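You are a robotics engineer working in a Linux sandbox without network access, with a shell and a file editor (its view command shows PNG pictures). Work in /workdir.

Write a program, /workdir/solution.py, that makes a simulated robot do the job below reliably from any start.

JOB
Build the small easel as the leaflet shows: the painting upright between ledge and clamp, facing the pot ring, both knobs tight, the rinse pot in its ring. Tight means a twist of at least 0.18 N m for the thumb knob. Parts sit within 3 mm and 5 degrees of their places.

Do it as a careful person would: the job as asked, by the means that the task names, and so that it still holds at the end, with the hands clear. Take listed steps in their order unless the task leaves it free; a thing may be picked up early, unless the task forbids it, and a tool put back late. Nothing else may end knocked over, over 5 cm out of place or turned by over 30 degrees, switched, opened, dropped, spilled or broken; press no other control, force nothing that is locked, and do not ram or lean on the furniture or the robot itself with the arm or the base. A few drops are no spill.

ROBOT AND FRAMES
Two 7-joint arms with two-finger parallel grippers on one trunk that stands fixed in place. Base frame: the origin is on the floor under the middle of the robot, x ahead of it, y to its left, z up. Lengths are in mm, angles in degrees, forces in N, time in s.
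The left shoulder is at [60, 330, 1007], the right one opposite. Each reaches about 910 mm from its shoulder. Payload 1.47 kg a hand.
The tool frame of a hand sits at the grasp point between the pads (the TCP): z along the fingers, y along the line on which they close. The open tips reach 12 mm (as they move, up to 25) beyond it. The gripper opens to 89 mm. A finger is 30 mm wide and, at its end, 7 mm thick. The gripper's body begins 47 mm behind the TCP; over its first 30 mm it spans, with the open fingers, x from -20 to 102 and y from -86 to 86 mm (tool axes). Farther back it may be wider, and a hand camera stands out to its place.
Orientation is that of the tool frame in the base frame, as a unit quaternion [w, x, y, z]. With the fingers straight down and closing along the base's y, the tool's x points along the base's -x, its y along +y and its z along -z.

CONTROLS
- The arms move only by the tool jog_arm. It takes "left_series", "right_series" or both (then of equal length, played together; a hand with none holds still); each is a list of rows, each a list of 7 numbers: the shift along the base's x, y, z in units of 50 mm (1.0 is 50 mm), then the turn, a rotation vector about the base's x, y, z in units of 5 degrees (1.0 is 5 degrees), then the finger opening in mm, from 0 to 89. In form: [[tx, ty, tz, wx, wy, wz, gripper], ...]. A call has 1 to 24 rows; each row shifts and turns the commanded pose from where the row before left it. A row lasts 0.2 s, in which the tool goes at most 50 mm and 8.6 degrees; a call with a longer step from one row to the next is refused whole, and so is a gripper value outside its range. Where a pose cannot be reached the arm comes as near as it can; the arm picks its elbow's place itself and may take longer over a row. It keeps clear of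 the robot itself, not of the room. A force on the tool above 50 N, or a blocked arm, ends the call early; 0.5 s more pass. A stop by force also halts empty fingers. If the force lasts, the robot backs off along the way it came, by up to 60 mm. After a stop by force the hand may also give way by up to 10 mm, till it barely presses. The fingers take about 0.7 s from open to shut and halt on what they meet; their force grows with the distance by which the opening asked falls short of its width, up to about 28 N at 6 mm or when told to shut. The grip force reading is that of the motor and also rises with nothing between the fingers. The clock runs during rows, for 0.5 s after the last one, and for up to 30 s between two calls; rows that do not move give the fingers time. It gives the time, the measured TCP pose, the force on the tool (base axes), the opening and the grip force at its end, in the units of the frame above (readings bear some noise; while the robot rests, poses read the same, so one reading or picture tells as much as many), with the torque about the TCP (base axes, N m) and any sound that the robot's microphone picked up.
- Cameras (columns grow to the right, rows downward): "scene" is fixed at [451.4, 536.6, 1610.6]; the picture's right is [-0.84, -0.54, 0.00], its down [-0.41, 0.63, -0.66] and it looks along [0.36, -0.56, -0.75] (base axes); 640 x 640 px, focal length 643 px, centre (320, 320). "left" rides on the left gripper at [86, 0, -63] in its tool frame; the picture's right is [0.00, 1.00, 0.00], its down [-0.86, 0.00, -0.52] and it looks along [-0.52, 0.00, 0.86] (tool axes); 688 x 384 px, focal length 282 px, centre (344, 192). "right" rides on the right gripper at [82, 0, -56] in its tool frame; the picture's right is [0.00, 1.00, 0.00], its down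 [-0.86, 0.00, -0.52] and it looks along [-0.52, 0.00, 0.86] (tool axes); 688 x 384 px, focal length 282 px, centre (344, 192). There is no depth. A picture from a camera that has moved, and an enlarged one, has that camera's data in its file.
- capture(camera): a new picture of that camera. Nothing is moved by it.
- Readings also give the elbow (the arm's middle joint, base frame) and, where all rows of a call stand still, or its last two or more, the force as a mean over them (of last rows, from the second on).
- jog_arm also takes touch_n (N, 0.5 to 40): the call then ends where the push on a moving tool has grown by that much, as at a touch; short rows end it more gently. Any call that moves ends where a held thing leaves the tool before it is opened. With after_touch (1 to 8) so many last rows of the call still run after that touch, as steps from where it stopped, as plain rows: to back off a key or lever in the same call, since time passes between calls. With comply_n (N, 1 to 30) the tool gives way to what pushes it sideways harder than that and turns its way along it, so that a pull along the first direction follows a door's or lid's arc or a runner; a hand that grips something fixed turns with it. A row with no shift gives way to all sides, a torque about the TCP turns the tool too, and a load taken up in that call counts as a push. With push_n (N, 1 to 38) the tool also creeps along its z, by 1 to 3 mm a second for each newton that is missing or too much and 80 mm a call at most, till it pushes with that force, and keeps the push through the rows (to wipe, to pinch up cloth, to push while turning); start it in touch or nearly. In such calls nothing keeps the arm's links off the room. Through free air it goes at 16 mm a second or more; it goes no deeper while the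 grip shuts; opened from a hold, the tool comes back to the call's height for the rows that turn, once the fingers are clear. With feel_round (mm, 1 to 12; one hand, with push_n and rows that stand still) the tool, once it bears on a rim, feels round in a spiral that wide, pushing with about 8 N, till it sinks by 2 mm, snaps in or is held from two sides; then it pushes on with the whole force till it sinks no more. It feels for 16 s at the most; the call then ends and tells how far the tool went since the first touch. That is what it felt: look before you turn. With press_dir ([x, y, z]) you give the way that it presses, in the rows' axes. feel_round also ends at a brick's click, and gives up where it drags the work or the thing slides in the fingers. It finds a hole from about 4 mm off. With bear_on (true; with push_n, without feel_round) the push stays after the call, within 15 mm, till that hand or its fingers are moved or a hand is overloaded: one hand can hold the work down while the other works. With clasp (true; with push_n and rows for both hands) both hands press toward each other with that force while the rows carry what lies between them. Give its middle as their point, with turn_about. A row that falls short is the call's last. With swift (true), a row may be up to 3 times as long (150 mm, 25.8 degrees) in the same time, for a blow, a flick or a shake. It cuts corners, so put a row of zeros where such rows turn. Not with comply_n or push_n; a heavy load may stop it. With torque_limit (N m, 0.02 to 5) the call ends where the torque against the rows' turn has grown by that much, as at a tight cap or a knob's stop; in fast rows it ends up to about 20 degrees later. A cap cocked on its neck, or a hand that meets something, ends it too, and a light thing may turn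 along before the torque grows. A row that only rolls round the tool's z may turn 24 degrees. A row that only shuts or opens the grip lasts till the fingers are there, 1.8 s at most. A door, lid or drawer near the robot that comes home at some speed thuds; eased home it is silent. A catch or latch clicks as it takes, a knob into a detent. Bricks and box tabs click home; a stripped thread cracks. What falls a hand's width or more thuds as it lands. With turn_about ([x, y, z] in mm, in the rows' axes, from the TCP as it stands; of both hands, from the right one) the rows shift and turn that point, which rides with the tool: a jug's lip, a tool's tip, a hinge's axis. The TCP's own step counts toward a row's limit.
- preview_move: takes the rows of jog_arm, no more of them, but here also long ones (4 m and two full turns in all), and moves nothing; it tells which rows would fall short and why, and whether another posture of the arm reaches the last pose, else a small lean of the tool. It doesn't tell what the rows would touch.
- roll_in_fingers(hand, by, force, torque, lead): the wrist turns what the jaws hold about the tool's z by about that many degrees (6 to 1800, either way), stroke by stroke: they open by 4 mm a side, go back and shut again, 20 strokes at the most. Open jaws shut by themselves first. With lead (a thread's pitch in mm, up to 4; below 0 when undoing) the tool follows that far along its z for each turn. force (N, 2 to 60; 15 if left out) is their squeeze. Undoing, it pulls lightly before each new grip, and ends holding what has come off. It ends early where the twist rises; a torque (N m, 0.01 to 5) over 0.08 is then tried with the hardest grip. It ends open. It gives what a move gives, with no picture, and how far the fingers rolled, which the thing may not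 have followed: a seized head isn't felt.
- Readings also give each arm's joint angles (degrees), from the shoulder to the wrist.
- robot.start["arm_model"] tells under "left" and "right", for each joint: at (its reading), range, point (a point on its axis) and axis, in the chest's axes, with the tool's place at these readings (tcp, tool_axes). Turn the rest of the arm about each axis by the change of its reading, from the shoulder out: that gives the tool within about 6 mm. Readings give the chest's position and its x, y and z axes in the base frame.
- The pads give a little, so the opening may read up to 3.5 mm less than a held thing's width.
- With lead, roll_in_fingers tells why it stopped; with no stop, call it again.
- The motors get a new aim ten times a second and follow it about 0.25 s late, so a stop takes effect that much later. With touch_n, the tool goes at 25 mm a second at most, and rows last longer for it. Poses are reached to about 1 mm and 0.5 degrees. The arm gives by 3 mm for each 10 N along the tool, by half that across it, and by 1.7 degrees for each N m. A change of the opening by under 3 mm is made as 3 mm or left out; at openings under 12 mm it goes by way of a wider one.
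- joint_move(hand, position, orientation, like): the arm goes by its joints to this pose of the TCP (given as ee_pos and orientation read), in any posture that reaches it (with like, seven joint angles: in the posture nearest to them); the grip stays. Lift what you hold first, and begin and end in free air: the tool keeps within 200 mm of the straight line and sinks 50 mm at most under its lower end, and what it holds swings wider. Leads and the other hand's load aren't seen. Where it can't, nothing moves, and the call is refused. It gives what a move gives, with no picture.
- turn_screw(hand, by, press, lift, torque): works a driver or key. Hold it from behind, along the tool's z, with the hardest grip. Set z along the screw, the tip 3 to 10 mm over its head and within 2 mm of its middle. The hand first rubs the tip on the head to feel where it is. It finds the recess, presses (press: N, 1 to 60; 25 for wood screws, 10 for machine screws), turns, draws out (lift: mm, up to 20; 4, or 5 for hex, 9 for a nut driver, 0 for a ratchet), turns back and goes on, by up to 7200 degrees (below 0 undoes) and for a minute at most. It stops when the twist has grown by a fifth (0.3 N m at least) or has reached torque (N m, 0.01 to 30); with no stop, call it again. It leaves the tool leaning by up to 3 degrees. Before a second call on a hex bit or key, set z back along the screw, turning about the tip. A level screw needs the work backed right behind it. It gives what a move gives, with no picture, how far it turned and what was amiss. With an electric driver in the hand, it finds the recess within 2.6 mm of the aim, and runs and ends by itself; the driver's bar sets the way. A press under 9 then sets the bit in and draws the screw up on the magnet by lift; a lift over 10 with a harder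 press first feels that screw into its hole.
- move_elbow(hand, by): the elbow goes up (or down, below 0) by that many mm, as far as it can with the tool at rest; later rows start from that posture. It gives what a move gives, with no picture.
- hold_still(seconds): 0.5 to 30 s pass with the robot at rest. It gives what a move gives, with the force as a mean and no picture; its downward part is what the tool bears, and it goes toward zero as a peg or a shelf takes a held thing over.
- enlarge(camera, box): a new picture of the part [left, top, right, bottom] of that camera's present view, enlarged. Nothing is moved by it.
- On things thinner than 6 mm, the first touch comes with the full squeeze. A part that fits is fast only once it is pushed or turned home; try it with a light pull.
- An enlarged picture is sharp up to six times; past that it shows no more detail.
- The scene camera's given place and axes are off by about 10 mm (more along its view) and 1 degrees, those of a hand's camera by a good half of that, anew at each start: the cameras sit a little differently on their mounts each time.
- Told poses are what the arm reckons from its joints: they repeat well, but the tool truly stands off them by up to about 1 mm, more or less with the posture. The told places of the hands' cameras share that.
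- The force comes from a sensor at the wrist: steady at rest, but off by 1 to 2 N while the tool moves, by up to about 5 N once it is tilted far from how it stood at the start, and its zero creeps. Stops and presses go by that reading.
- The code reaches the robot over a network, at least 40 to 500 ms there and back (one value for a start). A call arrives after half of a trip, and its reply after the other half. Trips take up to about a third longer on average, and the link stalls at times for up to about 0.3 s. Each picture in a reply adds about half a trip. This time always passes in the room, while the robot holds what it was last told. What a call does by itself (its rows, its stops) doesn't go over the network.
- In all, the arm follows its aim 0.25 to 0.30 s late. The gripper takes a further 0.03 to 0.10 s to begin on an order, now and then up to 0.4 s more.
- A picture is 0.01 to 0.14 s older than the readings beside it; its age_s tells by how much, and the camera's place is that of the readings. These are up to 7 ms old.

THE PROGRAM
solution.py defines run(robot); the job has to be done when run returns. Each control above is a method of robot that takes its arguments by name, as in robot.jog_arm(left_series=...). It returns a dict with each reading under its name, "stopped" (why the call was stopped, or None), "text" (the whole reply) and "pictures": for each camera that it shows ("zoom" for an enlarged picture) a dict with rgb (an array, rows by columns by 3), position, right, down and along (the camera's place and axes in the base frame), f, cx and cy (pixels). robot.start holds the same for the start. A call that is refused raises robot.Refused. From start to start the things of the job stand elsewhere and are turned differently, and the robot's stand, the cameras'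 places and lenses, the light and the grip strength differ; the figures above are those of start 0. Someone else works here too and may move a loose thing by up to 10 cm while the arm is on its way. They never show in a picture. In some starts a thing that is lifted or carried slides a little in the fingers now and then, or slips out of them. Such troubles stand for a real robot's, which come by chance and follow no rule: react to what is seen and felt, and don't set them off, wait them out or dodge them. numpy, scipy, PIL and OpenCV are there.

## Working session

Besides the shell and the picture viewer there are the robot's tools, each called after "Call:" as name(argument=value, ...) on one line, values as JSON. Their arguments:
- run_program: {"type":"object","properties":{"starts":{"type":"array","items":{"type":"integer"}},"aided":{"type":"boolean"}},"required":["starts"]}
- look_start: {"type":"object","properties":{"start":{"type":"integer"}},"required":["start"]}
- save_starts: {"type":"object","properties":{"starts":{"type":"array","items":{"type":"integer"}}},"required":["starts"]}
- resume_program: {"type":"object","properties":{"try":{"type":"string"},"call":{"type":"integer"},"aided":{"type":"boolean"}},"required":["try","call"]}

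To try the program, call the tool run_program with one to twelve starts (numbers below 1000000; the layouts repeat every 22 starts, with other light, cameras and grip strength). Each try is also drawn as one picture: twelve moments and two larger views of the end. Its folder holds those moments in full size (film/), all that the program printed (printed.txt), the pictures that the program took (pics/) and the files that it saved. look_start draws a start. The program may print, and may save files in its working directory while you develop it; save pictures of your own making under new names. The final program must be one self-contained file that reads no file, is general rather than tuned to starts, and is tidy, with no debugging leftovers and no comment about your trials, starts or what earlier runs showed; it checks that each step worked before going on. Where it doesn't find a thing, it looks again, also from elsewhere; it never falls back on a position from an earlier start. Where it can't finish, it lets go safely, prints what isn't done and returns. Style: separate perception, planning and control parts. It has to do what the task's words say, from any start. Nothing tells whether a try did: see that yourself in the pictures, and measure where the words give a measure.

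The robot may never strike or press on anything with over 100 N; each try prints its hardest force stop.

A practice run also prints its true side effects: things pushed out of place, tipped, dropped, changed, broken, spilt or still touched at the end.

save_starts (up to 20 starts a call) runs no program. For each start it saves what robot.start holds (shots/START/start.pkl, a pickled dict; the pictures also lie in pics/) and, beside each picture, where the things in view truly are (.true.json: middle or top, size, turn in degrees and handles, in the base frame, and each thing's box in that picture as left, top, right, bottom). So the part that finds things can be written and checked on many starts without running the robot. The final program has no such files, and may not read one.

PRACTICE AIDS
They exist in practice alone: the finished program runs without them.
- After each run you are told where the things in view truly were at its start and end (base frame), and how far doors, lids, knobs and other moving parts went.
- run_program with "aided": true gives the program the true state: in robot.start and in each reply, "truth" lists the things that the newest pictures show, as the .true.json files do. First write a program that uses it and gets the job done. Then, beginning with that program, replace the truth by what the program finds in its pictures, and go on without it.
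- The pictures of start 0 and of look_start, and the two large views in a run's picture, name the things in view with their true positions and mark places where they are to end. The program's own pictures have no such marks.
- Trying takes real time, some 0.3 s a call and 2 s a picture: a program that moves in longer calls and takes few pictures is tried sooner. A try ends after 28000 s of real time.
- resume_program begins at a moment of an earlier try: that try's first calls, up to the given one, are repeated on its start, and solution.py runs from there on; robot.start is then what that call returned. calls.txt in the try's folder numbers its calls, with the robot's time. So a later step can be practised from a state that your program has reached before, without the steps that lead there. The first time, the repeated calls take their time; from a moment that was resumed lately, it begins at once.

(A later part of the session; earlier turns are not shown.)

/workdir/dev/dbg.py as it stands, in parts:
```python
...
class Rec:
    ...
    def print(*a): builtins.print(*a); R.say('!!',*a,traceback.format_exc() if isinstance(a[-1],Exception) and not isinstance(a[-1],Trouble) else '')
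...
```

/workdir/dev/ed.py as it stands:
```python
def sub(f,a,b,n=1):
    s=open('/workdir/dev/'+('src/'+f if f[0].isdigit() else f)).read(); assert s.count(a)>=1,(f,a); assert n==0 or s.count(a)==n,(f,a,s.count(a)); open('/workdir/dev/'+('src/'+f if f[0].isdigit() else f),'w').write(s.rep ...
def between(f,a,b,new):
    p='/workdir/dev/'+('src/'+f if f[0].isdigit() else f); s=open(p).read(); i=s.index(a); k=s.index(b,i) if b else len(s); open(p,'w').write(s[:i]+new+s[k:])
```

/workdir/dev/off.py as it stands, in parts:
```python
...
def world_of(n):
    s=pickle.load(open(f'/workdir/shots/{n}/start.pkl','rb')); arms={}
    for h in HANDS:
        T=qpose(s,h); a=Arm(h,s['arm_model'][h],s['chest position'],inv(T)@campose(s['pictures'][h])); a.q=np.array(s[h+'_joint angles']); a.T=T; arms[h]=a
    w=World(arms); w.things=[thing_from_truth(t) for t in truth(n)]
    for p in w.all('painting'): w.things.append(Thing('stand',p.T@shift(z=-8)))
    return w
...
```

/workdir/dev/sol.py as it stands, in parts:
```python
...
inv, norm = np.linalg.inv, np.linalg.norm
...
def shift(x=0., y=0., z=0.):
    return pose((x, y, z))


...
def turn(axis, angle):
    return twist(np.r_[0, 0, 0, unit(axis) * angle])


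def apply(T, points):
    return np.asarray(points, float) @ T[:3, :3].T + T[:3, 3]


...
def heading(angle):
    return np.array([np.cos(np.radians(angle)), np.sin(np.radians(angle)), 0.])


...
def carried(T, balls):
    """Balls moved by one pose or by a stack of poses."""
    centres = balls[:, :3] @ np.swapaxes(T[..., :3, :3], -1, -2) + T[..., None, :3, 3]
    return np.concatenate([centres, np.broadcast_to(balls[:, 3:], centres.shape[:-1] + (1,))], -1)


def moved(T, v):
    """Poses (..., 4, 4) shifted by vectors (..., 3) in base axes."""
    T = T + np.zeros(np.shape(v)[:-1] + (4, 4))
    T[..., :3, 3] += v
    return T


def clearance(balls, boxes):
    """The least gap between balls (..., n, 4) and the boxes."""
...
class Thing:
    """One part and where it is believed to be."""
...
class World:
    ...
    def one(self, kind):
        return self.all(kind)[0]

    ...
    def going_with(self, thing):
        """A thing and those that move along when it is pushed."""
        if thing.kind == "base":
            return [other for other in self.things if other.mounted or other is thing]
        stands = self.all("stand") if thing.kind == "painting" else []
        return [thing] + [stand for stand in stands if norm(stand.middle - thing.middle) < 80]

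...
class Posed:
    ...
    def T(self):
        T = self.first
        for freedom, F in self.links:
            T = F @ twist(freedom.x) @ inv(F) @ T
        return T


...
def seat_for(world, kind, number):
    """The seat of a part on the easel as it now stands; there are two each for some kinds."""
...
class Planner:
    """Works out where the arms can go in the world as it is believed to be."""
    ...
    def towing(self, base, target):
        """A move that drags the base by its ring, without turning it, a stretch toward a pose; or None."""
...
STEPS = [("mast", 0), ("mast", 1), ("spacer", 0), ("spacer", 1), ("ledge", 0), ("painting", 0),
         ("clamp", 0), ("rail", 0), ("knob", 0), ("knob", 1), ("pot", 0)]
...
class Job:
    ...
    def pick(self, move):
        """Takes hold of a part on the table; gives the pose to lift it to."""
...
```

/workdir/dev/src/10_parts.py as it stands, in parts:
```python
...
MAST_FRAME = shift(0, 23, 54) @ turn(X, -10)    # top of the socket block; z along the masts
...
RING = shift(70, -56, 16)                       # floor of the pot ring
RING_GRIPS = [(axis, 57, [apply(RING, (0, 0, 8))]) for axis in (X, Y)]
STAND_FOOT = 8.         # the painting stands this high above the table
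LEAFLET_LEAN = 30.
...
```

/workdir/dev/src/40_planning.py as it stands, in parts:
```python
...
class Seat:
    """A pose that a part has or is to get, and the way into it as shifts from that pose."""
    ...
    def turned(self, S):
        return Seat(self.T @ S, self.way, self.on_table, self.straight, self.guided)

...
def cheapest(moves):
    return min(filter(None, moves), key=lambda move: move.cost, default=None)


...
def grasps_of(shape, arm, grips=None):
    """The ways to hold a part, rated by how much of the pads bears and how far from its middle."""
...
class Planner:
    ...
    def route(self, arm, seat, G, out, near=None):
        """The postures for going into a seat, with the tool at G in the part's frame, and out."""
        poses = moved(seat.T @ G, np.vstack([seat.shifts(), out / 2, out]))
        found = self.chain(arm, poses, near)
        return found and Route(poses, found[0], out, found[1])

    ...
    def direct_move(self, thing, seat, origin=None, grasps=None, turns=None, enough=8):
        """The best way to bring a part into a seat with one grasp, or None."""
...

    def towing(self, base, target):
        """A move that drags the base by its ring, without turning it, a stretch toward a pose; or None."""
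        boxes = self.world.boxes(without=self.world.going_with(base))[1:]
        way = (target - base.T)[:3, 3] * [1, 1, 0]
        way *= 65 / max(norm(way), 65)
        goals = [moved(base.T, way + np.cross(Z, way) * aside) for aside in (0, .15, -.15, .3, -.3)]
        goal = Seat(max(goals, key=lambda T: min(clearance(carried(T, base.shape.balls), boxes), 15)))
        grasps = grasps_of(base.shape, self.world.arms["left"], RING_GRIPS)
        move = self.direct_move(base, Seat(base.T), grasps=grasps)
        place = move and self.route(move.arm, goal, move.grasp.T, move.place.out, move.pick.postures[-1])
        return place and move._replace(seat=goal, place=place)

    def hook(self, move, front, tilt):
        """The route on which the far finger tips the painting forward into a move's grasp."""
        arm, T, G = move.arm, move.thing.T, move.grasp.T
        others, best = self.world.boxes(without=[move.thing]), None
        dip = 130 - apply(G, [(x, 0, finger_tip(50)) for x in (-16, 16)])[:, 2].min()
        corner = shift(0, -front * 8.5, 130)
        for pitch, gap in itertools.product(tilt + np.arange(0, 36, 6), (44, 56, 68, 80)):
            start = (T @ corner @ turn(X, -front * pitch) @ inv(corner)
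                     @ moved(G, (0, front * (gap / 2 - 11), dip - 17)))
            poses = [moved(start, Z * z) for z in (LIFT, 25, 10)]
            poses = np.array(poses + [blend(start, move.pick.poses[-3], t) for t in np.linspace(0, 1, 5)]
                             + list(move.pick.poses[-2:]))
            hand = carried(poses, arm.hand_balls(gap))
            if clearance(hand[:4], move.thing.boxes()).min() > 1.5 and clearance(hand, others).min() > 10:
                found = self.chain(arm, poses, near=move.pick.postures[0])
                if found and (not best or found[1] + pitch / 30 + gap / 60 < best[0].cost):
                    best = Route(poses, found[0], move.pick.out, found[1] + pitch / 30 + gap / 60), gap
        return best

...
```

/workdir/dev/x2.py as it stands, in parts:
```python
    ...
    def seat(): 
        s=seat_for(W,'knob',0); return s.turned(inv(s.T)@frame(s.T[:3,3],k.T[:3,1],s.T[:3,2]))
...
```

```bash
cd /workdir/dev; export OMP_NUM_THREADS=1 OPENBLAS_NUM_THREADS=1; pkill -f f2.py; cat > t58.py <<'E'
# can the displaced easel be towed?
import sys; from fake import *
import time
rng=np.random.default_rng(int(sys.argv[1]))
w=world_of(1); P=Planner(w); w.unseen=[]
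base=w.one('base'); base.place=0
home=shift(605,-90,740)@turn(Z,25)
for k in (0,2,6,8):
  res=[]
  for ang in range(0,360,30):
    for d in (50,100):
        w.things=[base]; base.T=moved(home,heading(ang)*d)
        if base.T[0,3]<550: continue
        for kind,n in STEPS[:k]:
            t=Thing(kind,seat_for(w,kind,n).T); t.place=n; w.things.append(t)
        t=time.time(); m=P.towing(base,home); res.append('%d/%d:%s'%(ang,d,'%s%.0f'%(m.arm.name[0],m.cost) if m else '---'))
  print(k,*res,'%.1fs'%(time.time()-t),flush=True)
E
timeout 500 python3 t58.py 0
```

```text
0 0/50:l6 0/100:--- 30/50:l5 30/100:l8 60/50:l5 60/100:l5 90/50:l4 90/100:l3 120/50:r3 120/100:r3 150/50:r3 180/50:r3 210/50:r3 240/50:r3 240/100:r3 270/50:r3 270/100:r3 300/50:r3 300/100:r4 330/50:r5 330/100:--- 0.1s
2 0/50:r10 0/100:--- 30/50:r11 30/100:--- 60/50:r8 60/100:--- 90/50:r4 90/100:r8 120/50:r4 120/100:r3 150/50:r4 180/50:r4 210/50:r4 240/50:r4 240/100:r4 270/50:r4 270/100:r4 300/50:r4 300/100:--- 330/50:r7 330/100:--- 0.1s
6 0/50:r10 0/100:--- 30/50:r11 30/100:--- 60/50:r8 60/100:--- 90/50:r4 90/100:r8 120/50:r4 120/100:r4 150/50:r4 180/50:r4 210/50:r4 240/50:r4 240/100:r4 270/50:r4 270/100:r4 300/50:r4 300/100:--- 330/50:r7 330/100:--- 0.1s
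8 0/50:r11 0/100:--- 30/50:r13 30/100:--- 60/50:r8 60/100:--- 90/50:r5 90/100:r8 120/50:r4 120/100:r4 150/50:r4 180/50:r4 210/50:r4 240/50:r4 240/100:r4 270/50:r4 270/100:r4 300/50:r5 300/100:--- 330/50:--- 330/100:--- 0.1s
```

```bash
cd /workdir/dev; export OMP_NUM_THREADS=1 OPENBLAS_NUM_THREADS=1; cat > /tmp/e.py <<'E'
from ed import *
sub('10_parts.py','''RING_GRIPS = [(axis, 57, [apply(RING, (0, 0, 8))]) for axis in (X, Y)]
''','''RING_GRIPS = [(axis, 57, [apply(RING, (0, 0, 8))]) for axis in (X, Y)]      # to drag the base by
BLOCK_END_GRIPS = [(MAST_FRAME[:3, 1], 40, [apply(MAST_FRAME, (-72, 0, z)) for z in (-8, -13)])]
''')
between('40_planning.py','    def towing(self, base, target):','    def hook(','''    def towing(self, base, target):
        """A move that drags the base, without turning it, a stretch toward a pose; or None."""
        boxes = self.world.boxes(without=self.world.going_with(base))[1:]
        way = (target - base.T)[:3, 3] * [1, 1, 0]
        way *= 65 / max(norm(way), 65)
        goals = [moved(base.T, way + np.cross(Z, way) * aside) for aside in (0, .15, -.15, .3, -.3)]
        goal = max(goals, key=lambda T: min(clearance(carried(T, base.shape.balls), boxes), 15))
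        from_end, moves = Seat(base.T, [base.T[:3, :3] @ (-50, 0, 12)], False), []
        for grips, here in ((RING_GRIPS, Seat(base.T)), (BLOCK_END_GRIPS, from_end)):
            move = self.direct_move(base, here, here, grasps_of(base.shape, self.world.arms["left"], grips))
            there = here.turned(inv(base.T) @ goal)
            place = move and self.route(move.arm, there, move.grasp.T, move.place.out, move.pick.postures[-1])
            moves.append(place and move._replace(seat=there, place=place, cost=move.cost + place.cost))
        return cheapest(moves)

''')
sub('t58.py',"'%s%.0f'%(m.arm.name[0],m.cost)","'%s%s%.0f'%(m.arm.name[0],'R' if m.seat.on_table else 'B%.0f:'%np.degrees(np.arcsin(-m.pick.poses[0][2,2])),m.cost)")
E
PYTHONPATH=. python3 /tmp/e.py; ./build.sh dbg.py; timeout 500 python3 t58.py 0
```

```text
2818 ../solution.py
0 0/50:rB78:2 0/100:rB78:2 30/50:rB78:2 30/100:lB78:2 60/50:rB78:2 60/100:lB78:1 90/50:rB78:1 90/100:lB78:2 120/50:rB78:1 120/100:rB78:1 150/50:rB72:1 180/50:rB72:1 210/50:rB72:1 240/50:rB72:1 240/100:rB72:1 270/50:rB78:1 270/100:rB78:1 300/50:rB72:1 300/100:rB72:1 330/50:rB78:1 330/100:rB78:2 0.5s
2 0/50:lB59:2 0/100:lB59:2 30/50:lB59:2 30/100:lB59:2 60/50:lB59:2 60/100:rB59:2 90/50:lB59:2 90/100:rB59:3 120/50:lB44:2 120/100:lB51:3 150/50:lB51:3 180/50:rR4 210/50:lB44:3 240/50:lB44:2 240/100:lB51:3 270/50:lB59:2 270/100:lB59:2 300/50:lB59:2 300/100:lB59:2 330/50:lB59:2 330/100:lB59:2 0.4s
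6 0/50:lB15:3 0/100:lB22:3 30/50:lB22:3 30/100:lB15:3 60/50:lB22:4 60/100:lB22:3 90/50:lB22:4 90/100:lB15:4 120/50:rR4 120/100:rR4 150/50:rR4 180/50:rR4 210/50:rR4 240/50:rR4 240/100:rR4 270/50:lB22:4 270/100:lB22:4 300/50:lB15:3 300/100:lB22:4 330/50:lB22:3 330/100:lB22:3 0.3s
8 0/50:lB15:3 0/100:lB22:3 30/50:lB22:3 30/100:lB15:3 60/50:lB22:4 60/100:lB22:3 90/50:lB22:4 90/100:lB15:4 120/50:rR4 120/100:rR4 150/50:rR4 180/50:rR4 210/50:rR4 240/50:rR4 240/100:rR4 270/50:lB22:4 270/100:lB22:4 300/50:lB15:3 300/100:lB22:4 330/50:lB22:3 330/100:lB22:3 0.3s
```

```bash
cd /workdir/dev; ls; wc -l src/*.py
```

```text
build.sh
dbg.py
e1.py
e2.py
e3.py
e4.py
ed.py
f1.py
f2.py
fake.py
g1.py
g2.py
h0.py
k0.py
k1.py
lib0.py
m1.py
m2.py
m3.py
mount0.npy
mount0b.npy
o_drop.py
o_survey.py
off.py
p1.py
p2.py
p3.py
rp.py
s1.py
sheet.py
sol.py
src
src_014
src_018
src_019
src_021
src_022
src_023
src_024
src_025
src_029
src_030
src_030b
src_033
st.pkl
t1.py
t10.py
t11.py
t12.py
t13.py
t14.py
t15.py
t16.py
t17.py
t2.py
t20.py
t21.py
t22.py
t23.py
t24.py
t25.py
t26.py
t27.py
t28.py
t29.py
t3.py
t30.py
t31.py
t32.py
t33.py
t34.py
t35.py
t36.py
t37.py
t38.py
t39.py
t4.py
t40.py
t41.py
t42.py
t43.py
t44.py
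t45.py
t46.py
t47.py
t48.py
t49.py
t5.py
t50.py
t51.py
t52.py
t53.py
t54.py
t55.py
t55h.py
t56.py
t57.py
t58.py
t6.py
t7.py
t8.py
t9.py
v1.py
v10.py
v2.py
v3.py
v4.py
v5.py
v6.py
v7.py
v8.py
v9.py
vis0.py
x1.py
x2.py
x3.py
x4.py
x5.py
   162 src/00_head.py
   318 src/10_parts.py
   173 src/20_robot.py
    70 src/25_world.py
   235 src/30_perception.py
   278 src/32_search.py
   407 src/40_planning.py
   182 src/45_ways.py
   133 src/50_control.py
   325 src/60_eyes.py
   434 src/70_job.py
  2717 total
```

```bash
cd /workdir/dev; cat src/70_job.py
```

```text
# ======================================================================================
# The job
# ======================================================================================
STEPS = [("mast", 0), ("mast", 1), ("spacer", 0), ("spacer", 1), ("ledge", 0), ("painting", 0),
         ("clamp", 0), ("rail", 0), ("knob", 0), ("knob", 1), ("pot", 0)]
KNOB_TORQUE = .27       # N m
KNOB_TRAVEL = 1800      # a knob turns at least this far down its stud
HOME = 4.5              # a part that touches down within this height of its seat is in it
ATTEMPTS = 8


class Job:
    """Builds the easel step by step, checks each step, and tries again where one goes wrong."""

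    def __init__(self, robot):
        self.control = Control(robot)
        self.world, self.planner = self.control.world, self.control.planner
        self.eyes = Eyes(self.control)
        self.tight = set()      # the numbers of the knobs that are
        self.easel_spot = np.full(3, np.inf)    # where the base was last put

    def pick(self, move):
        """Takes hold of a part on the table; gives the pose to lift it to."""
        arm, thing, control = move.arm, move.thing, self.control
        opening = move.hook or move.grasp.width + OPEN_TO_PICK
        control.go(arm, move.pick.postures[0], self.planner.route_balls(arm, move.pick))
        control.grip(arm, opening)
        planned = thing.T
        self.eyes.before_pick(arm, thing)
        if max(apart(planned @ move.grasp.T, thing.T @ move.grasp.T)) > 9:
            raise Trouble(f"the {thing.kind} lies elsewhere")
        above, *down, grasp, _, lifted = thing.T @ inv(planned) @ move.pick.poses
        descent = down[:3] if move.hook else [down[0], grasp]
        control.glide(arm, *descent, touch_n=8)
        there = apart(arm.T, descent[-1])[0] < 4 and self.eyes.between_fingers(arm, thing)
        if there and move.hook:
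            control.glide(arm, *down[3:], grasp, pace=4)
            thing.T = grasp @ inv(move.grasp.T)
        if not (there and control.close_on(arm, thing, move.grasp)):
            self.planner.missed.append(grasp)
            control.grip(arm, opening)
            if there and move.hook:     # lets the painting settle back with its stand
                control.glide(arm, *down[:1:-1], pace=4)
                thing.T = planned
            control.glide(arm, above, pace=8)
            raise Trouble(f"the {thing.kind} could not be gripped")
        return lifted

    def lower(self, arm, seat, touch=6., pace=20.):
        """Lowers a held part toward its seat till it touches; gives how high above it that is."""
        self.control.glide(arm, moved(seat.T @ inv(arm.in_hand), -8 * seat.up), pace=pace, touch_n=touch)
        middle = arm.held.shape.middle
        return (apply(arm.held.T, middle) - apply(seat.T, middle)) @ seat.up

    def withdraw(self, move):
        """Opens the hand and takes it away from a seat."""
        arm, opening = move.arm, OPEN_TO_PICK if move.seat.on_table else OPEN_TO_LEAVE
        self.control.release(arm, move.grasp.width + opening)
        self.control.glide(arm, moved(arm.T, move.place.out), pace=12)

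    def put_down(self, move):
        """Sets a held part on the table."""
        arm = move.arm
        self.control.go(arm, move.place.postures[0], self.planner.route_balls(arm, move.place))
        self.control.glide(arm, moved(move.seat.T @ inv(arm.in_hand), Z * 30), pace=10)
        self.lower(arm, move.seat)
        self.withdraw(move)
        move.thing.T = move.seat.T

    def empty_hand(self, arm):
        """Sets what a hand holds on a free part of the table."""
        move = self.planner.putting_down(arm)
        if not move:
            raise Trouble(f"no room to put the {arm.held.kind} down")
        self.put_down(move)

    def place_base(self):
        """Brings the base where both arms reach all along the masts; tells whether it is there.

        It is carried if it is bare and within reach, and else dragged.
        """
        base = self.world.one("base")
        places = self.planner.working_places(base)[:40:8]
        bare = len(self.world.going_with(base)) == 1
        carry = bare and first_of(self.planner.direct_move(base, Seat(T), enough=30) for T in places)
        move = carry or places and self.planner.towing(base, places[0])
        if not move:
            raise Trouble("the base cannot be reached")
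        lifted = self.pick(move)
        if carry:
            self.control.glide(move.arm, lifted, pace=8)
            self.put_down(move)
        else:
            self.control.glide(move.arm, move.place.poses[-3], pace=4)
            self.withdraw(move)
        self.settle_base()
        self.eyes.find_base([self.eyes.whole(move.arm.name), self.eyes.whole("scene")])
        distance, angle = apart(base.T, move.seat.T if carry else places[0])
        return distance < 12 and (angle < 12 or not bare)

    def settle_base(self):
        """Notes that the base has been let go of, and so lies flat on the table."""
        base = self.world.one("base")
        self.world.carry(base, flat(base.T))
        base.place = 0

    def fetch_easel(self):
        """Puts the easel in a working place, unless it is still where it was put."""
        base = self.world.one("base")
        if norm(base.middle - self.easel_spot) > 20:
            self.persist(self.place_base)
            self.easel_spot = base.middle

    def line_up(self, arm, seat_now):
        """Brings a held part exactly over its seat, which may have shifted; gives that seat."""
        for _ in range(3):
            if not self.eyes.before_placing(arm, entry_of(arm.held, seat_now())):
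                raise Trouble(f"the {arm.held.kind} is not seen in the hand")
            seat = seat_now()
            above = moved(seat.T @ inv(arm.in_hand), seat.way[0])
            change = max(apart(arm.T, above))
            if change > 25:
                raise Trouble(f"the {arm.held.kind} is far from where it should be")
            self.control.glide(arm, above, pace=6)
            if change < 3.5:
                break
        return seat

    def feel_for_stud(self, arm, seat):
        """Sets a knob on its stud here and there till the stud enters it; tells whether it did."""
        def height_at(spot):
            aim = Seat(seat.T @ shift(*spot), seat.way)
            self.control.glide(arm, moved(arm.T, seat.up * 4),
                               moved(aim.T @ inv(arm.in_hand), seat.way[-1]), pace=4)
            return self.lower(arm, aim, touch=4, pace=1.5)
        on_tip = height_at(X * 3.5)
        spots = grid((-2.5, -2.5), (2.6, 2.6), .25, 0)
        chance = np.exp(-(spots ** 2).sum(1) / 2)
        for _ in range(12):
            if height_at(spots[chance.argmax()]) < on_tip - 1.5:
                return True
            landed = apply(inv(seat.T), arm.held.T[:3, 3]) * [1, 1, 0]
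            chance *= 1 - .8 * np.exp(-(norm(spots - landed, axis=1) / .7) ** 4)
        return False

    def start_thread(self, arm, seat, unloaded):
        """Turns a knob onto its stud under a light push; tells, by a pull, whether the thread has caught.

        `unloaded` is the force reading with the knob in the air.
        """
        def screw(angle, **options):
            self.control.rows(arm, [np.r_[0, 0, 0, -angle / 24 * seat.up, 0]] * 24, **options,
                              turn_about=(arm.held.T[:3, 3] - arm.T[:3, 3]).tolist())
        screw(165, push_n=4)
        down, pulls = arm.T, [0]
        while len(pulls) < 7 and pulls[-1] < 4.5:       # the loose mast may come up with the knob
            self.control.rows(arm, [np.r_[1.2 * seat.up, 0, 0, 0, 0]])
            pulls.append((unloaded - arm.force) @ seat.up)
        if np.mean(pulls[-2:]) < .7:
            screw(-195)
            return False
        self.control.glide(arm, moved(down, -2 * seat.up), pace=1.5, touch_n=6)
        return True

    def level(self, arm, seat):
        """Sets a held part square to the masts at the height of its higher end; gives that height."""
        holes = np.outer((-MAST_X, MAST_X), X)
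        height = ((apply(arm.held.T, holes) - apply(seat.T, holes)) @ seat.up).max() + 1
        self.control.glide(arm, moved(seat.T @ inv(arm.in_hand), seat.up * height), pace=3, touch_n=12)
        return height

    def work_down(self, arm, seat, height):
        """Rocks and presses a part that binds on its way; drawing it back would lift its guide."""
        in_hand, middle = arm.in_hand, pose(apply(arm.in_hand, arm.held.shape.middle))
        for rock in (0, 3, -3, 6, -6):
            if height > HOME:
                arm.in_hand = middle @ turn(Y, rock) @ inv(middle) @ in_hand
                self.control.glide(arm, moved(seat.T @ inv(arm.in_hand), seat.up * height), pace=3)
                height = self.lower(arm, seat, 12)

    def insert(self, arm, seat_now):
        """Lines a held part up with its seat and lowers it home."""
        kind, control = arm.held.kind, self.control
        for attempt in range(4):
            seat = self.line_up(arm, seat_now)
            way = [moved(seat.T @ inv(arm.in_hand), v) for v in seat.way]
            control.glide(arm, way[-1], pace=6)
            if kind == "knob":
                unloaded = arm.force
                if self.feel_for_stud(arm, seat) and self.start_thread(arm, seat, unloaded):
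                    return None
            else:
                height, entered = self.lower(arm, seat), max(seat.guided, HOME)
                if height > HOME and kind in BRIDGES:   # with one end caught it tips in the fingers
                    self.eyes.before_placing(arm, arm.held.middle)
                    height = self.level(arm, seat)
                if height > entered and attempt > 1 and kind != "painting":
                    control.rows(arm, [np.zeros(7)] * 8, push_n=8, feel_round=4,
                                 press_dir=(-seat.up).tolist())
                    height = self.lower(arm, seat)
                if height <= entered:
                    return self.work_down(arm, seat, height)
            control.glide(arm, moved(arm.T, seat.up * 4), *way[::-1], pace=8)
        raise Trouble(f"the {kind} does not go into its place")

    def tighten(self, arm, travel):
        """Screws a knob down; tells whether the twist rose, and not before it had turned that far."""
        arm.held = None
        for _ in range(6):
            reply = self.control.call("roll_in_fingers", hand=arm.name, by=1080, lead=1, torque=KNOB_TORQUE)
            travel -= reply["fingers rolled"]
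            if reply["stopped"] and ("twist" not in reply["stopped"] or travel <= 0):
                return "twist" in reply["stopped"]
        return False

    def press_down(self, arm, seat):
        """Presses on a knob with shut fingers, since screwing can draw its mast up a little."""
        self.control.glide(arm, moved(arm.T, seat.up * 22), pace=10, gap=arm.gap)
        self.control.grip(arm, 0)
        self.control.glide(arm, moved(arm.T, -seat.up * 22), pace=2, touch_n=7)
        self.control.glide(arm, moved(arm.T, seat.up * 6), pace=6)

    def leave(self, move, number, travel=0):
        """Finishes a part that is down in its seat, lets go of it and looks how it sits."""
        arm, thing = move.arm, move.thing
        if thing.kind == "knob" and self.tighten(arm, travel):
            self.tight.add(number)
            self.press_down(arm, move.seat)
        self.withdraw(move)
        thing.T, thing.place = seat_for(self.world, thing.kind, number).T, number
        if not self.eyes.after_placing(arm, thing):
            self.world.things.remove(thing)
            raise Trouble(f"the {thing.kind} is not seen in its place")

    def bring(self, kind, number):
        """Brings a part into its seat, or nearer to that."""
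        world, control = self.world, self.control
        seat, move = seat_for(world, kind, number), None
        for arm in world.arms.values():
            if arm.held:    # a painting is safer in the hand than on its edge
                move = self.planner.placing(arm, seat) if kind == "painting" else None
                move or self.empty_hand(arm)
        if not move:
            self.fetch_easel()
            seat = seat_for(world, kind, number)
        loose = [thing for thing in world.all(kind) if not thing.mounted]
        if not loose:
            raise Trouble(f"no {kind} is to be seen")
        move = move or self.planner.next_move(loose, seat)
        arm = move.arm
        if not move.seat.on_table:
            lookout = self.planner.watching(move)
            control.go(world.arms[OTHER[arm.name]], REST if lookout is None else lookout)
        if move.pick:
            control.glide(arm, self.pick(move), pace=10)
        if move.seat.on_table:
            return self.put_down(move)
        control.go(arm, move.place.postures[0], self.planner.route_balls(arm, move.place))
        self.insert(arm, lambda: seat_for(world, kind, number).turned(inv(seat.T) @ move.seat.T))
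        return self.leave(move, number, KNOB_TRAVEL)

    def adjust(self, thing):
        """Takes hold of a mounted part again and sets it right, if a hand can get at it."""
        number, control = thing.place, self.control
        move = self.planner.adjusting(thing, seat_for(self.world, thing.kind, number))
        if not move:
            return
        arm, lookout = move.arm, self.planner.watching(move)
        control.go(self.world.arms[OTHER[arm.name]], REST if lookout is None else lookout)
        control.grip(arm, move.grasp.width + OPEN_TO_LEAVE)
        control.go(arm, move.pick.postures[-1], self.planner.route_balls(arm, move.pick))
        control.glide(arm, thing.T @ move.grasp.T, touch_n=8)
        if not control.close_on(arm, thing, move.grasp):
            self.withdraw(move)
            self.world.things.remove(thing)
            raise Trouble(f"the {thing.kind} could not be gripped again")
        if thing.kind in BRIDGES:
            self.level(arm, move.seat)
        if thing.kind != "knob":
            control.glide(arm, moved(arm.T, move.seat.way[0]), pace=3)
            control.glide(arm, moved(move.seat.T @ inv(arm.in_hand), move.seat.way[0]), pace=5, touch_n=10)
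            self.lower(arm, move.seat)
        self.leave(move, number)

    def offset(self, thing):
        """How a mounted part's middle is shifted and turned from its seat, in the seat's axes."""
        seat, middle = seat_for(self.world, thing.kind, thing.place), pose(thing.shape.middle)
        return step_between(np.eye(4), inv(seat.T @ middle) @ thing.T @ middle)

    def is_home(self, thing):
        """Whether a mounted part is all the way down and, if it is a knob, tight."""
        return self.offset(thing)[2] < HOME and (thing.kind != "knob" or thing.place in self.tight)

    def is_right(self, kind, number):
        """Whether a step's part sits as the job asks."""
        thing = self.world.seated(kind, number)
        if not (thing and self.is_home(thing)):
            return False
        off = self.offset(thing)
        return norm(off[:3]) < 3 and norm(off[3:5 if thing.shape.round else 6]) < 5

    def nudge(self, seat, spot, way, slants, beyond, touch):
        """Pushes gently with shut fingers; spot and way are given in a seat's axes."""
        control, way = self.control, seat.T[:3, :3] @ unit(way)
        found = self.planner.nudging(apply(seat.T, spot), way, slants)
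        if found:
            arm, route = found
            before, on = route.poses
            control.grip(arm, 0)
            control.go(arm, route.postures[0], self.planner.route_balls(arm, route, 0))
            control.glide(arm, moved(on, -8 * way), pace=10)
            control.glide(arm, moved(on, beyond * way), pace=1, touch_n=touch)
            control.glide(arm, moved(arm.T, -4 * way), pace=1)
            control.glide(arm, before, pace=10)

    def square_up(self):
        """Pushes the painting to the middle and back on the masts, and levels the clamp on it."""
        painting, clamp = self.world.seated("painting", 0), self.world.seated("clamp", 0)

        def faults():
            aside = self.offset(painting)[0]
            return np.sign(aside) * (abs(aside) > 1.7), clamp and abs(self.offset(clamp)[3]) > 3.2
        for attempt in range(4):
            if not (painting and any(faults())):
                break
            self.eyes.inspect([painting] + [clamp] * bool(clamp))
            (side, tipped), seat = faults(), seat_for(self.world, "painting", 0)
            if side and attempt < 2:
                self.nudge(seat, (side * 90, 0, 60), -side * X, (40, 55, 70), attempt * .7, 6)
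            elif tipped and attempt < 3:
                self.nudge(seat, (0, -7, 100), Y, (25, 40, 55), 2.5, 2.5)
                self.nudge(seat_for(self.world, "clamp", 0), (0, -31.7, 20), Y - Z, (0,), 3, 4)
        return True

    def look_over(self):
        """Looks at the whole easel, and forgets the parts that are not in their places."""
        parts = [thing for thing in self.world.things if thing.mounted and thing.kind != "base"]
        for thing in self.eyes.inspect(parts):
            self.world.things.remove(thing)
        return True

    def mount(self, kind, number):
        """Does one step of the leaflet, or a part of it; tells whether the next step can follow."""
        thing = self.world.seated(kind, number)
        if not thing:
            self.bring(kind, number)
        elif not self.is_home(thing):
            self.adjust(thing)
        thing = self.world.seated(kind, number)
        return thing and self.is_home(thing)

    def recover(self, kind=None, number=None):
        """After a trouble: gets the hands clear, and finds the parts that were lost."""
        near = None
        for arm in self.world.arms.values():
            thing = arm.held
            towed = thing and thing.kind == "base" and thing.T[2, 3] < TABLE_Z + 3
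            if arm.lost_hold() or towed:
                self.control.release(arm, arm.held_gap + OPEN_TO_LEAVE)
                if thing.kind == "base":
                    self.settle_base()
                    self.eyes.base_lost = True
                else:
                    near = thing.middle
                    self.world.things.remove(thing)
            away = self.planner.escape(arm)
            if away is not None:
                self.control.glide(arm, moved(arm.T, away), touch_n=10)
            if arm.held and arm.held.kind == "base":
                self.empty_hand(arm)
                self.settle_base()
        if self.eyes.base_lost:
            self.eyes.find_base(self.eyes.look_about(self.world.one("base").middle))
        if any(kind in kinds for kinds in self.world.missing()) and not self.world.seated(kind, number):
            self.tight.discard(number if kind == "knob" else None)
            self.eyes.find_on_easel(kind, number)
        self.eyes.find_missing(near)

    def persist(self, step, *arguments):
        """Repeats a step till it is done; tells whether it was."""
        troubled = False
        for _ in range(ATTEMPTS):
            try:
                if troubled:
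                    self.recover(*arguments)
                troubled = False
                if step(*arguments):
                    return True
            except (Trouble, ValueError, LookupError) as trouble:
                print("Trouble:", trouble)
                troubled = True
        return False

    def build(self):
        """Does the steps in their order, then checks them all; gives those that are not done."""
        self.fetch_easel()
        for k, step in enumerate(STEPS):
            if not self.persist(self.mount, *step):
                return STEPS[k:]
            self.persist(self.square_up)
        self.persist(self.look_over)
        for step in STEPS:
            self.persist(self.mount, *step)
        self.persist(self.square_up)
        return [step for step in STEPS if not self.is_right(*step)]

    def clear_hands(self):
        """Sets down whatever the hands still hold and takes them away from the work."""
        for arm in self.world.arms.values():
            if arm.held:
                self.empty_hand(arm)
        for arm in self.world.arms.values():
            if not self.control.travel(arm, PARKED):
                self.control.go(arm, REST)
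        return True

    def run(self):
        try:
            self.eyes.survey()
            left = self.build()
        except Trouble as trouble:
            print("Trouble:", trouble)
            left = STEPS
        clear = self.persist(self.clear_hands)
        if left or not clear:
            print("Not done:", ", ".join([kind for kind, _ in left] + ["hands clear"] * (not clear)))
        else:
            print("The easel is built.")


def run(robot):
    Job(robot).run()
```

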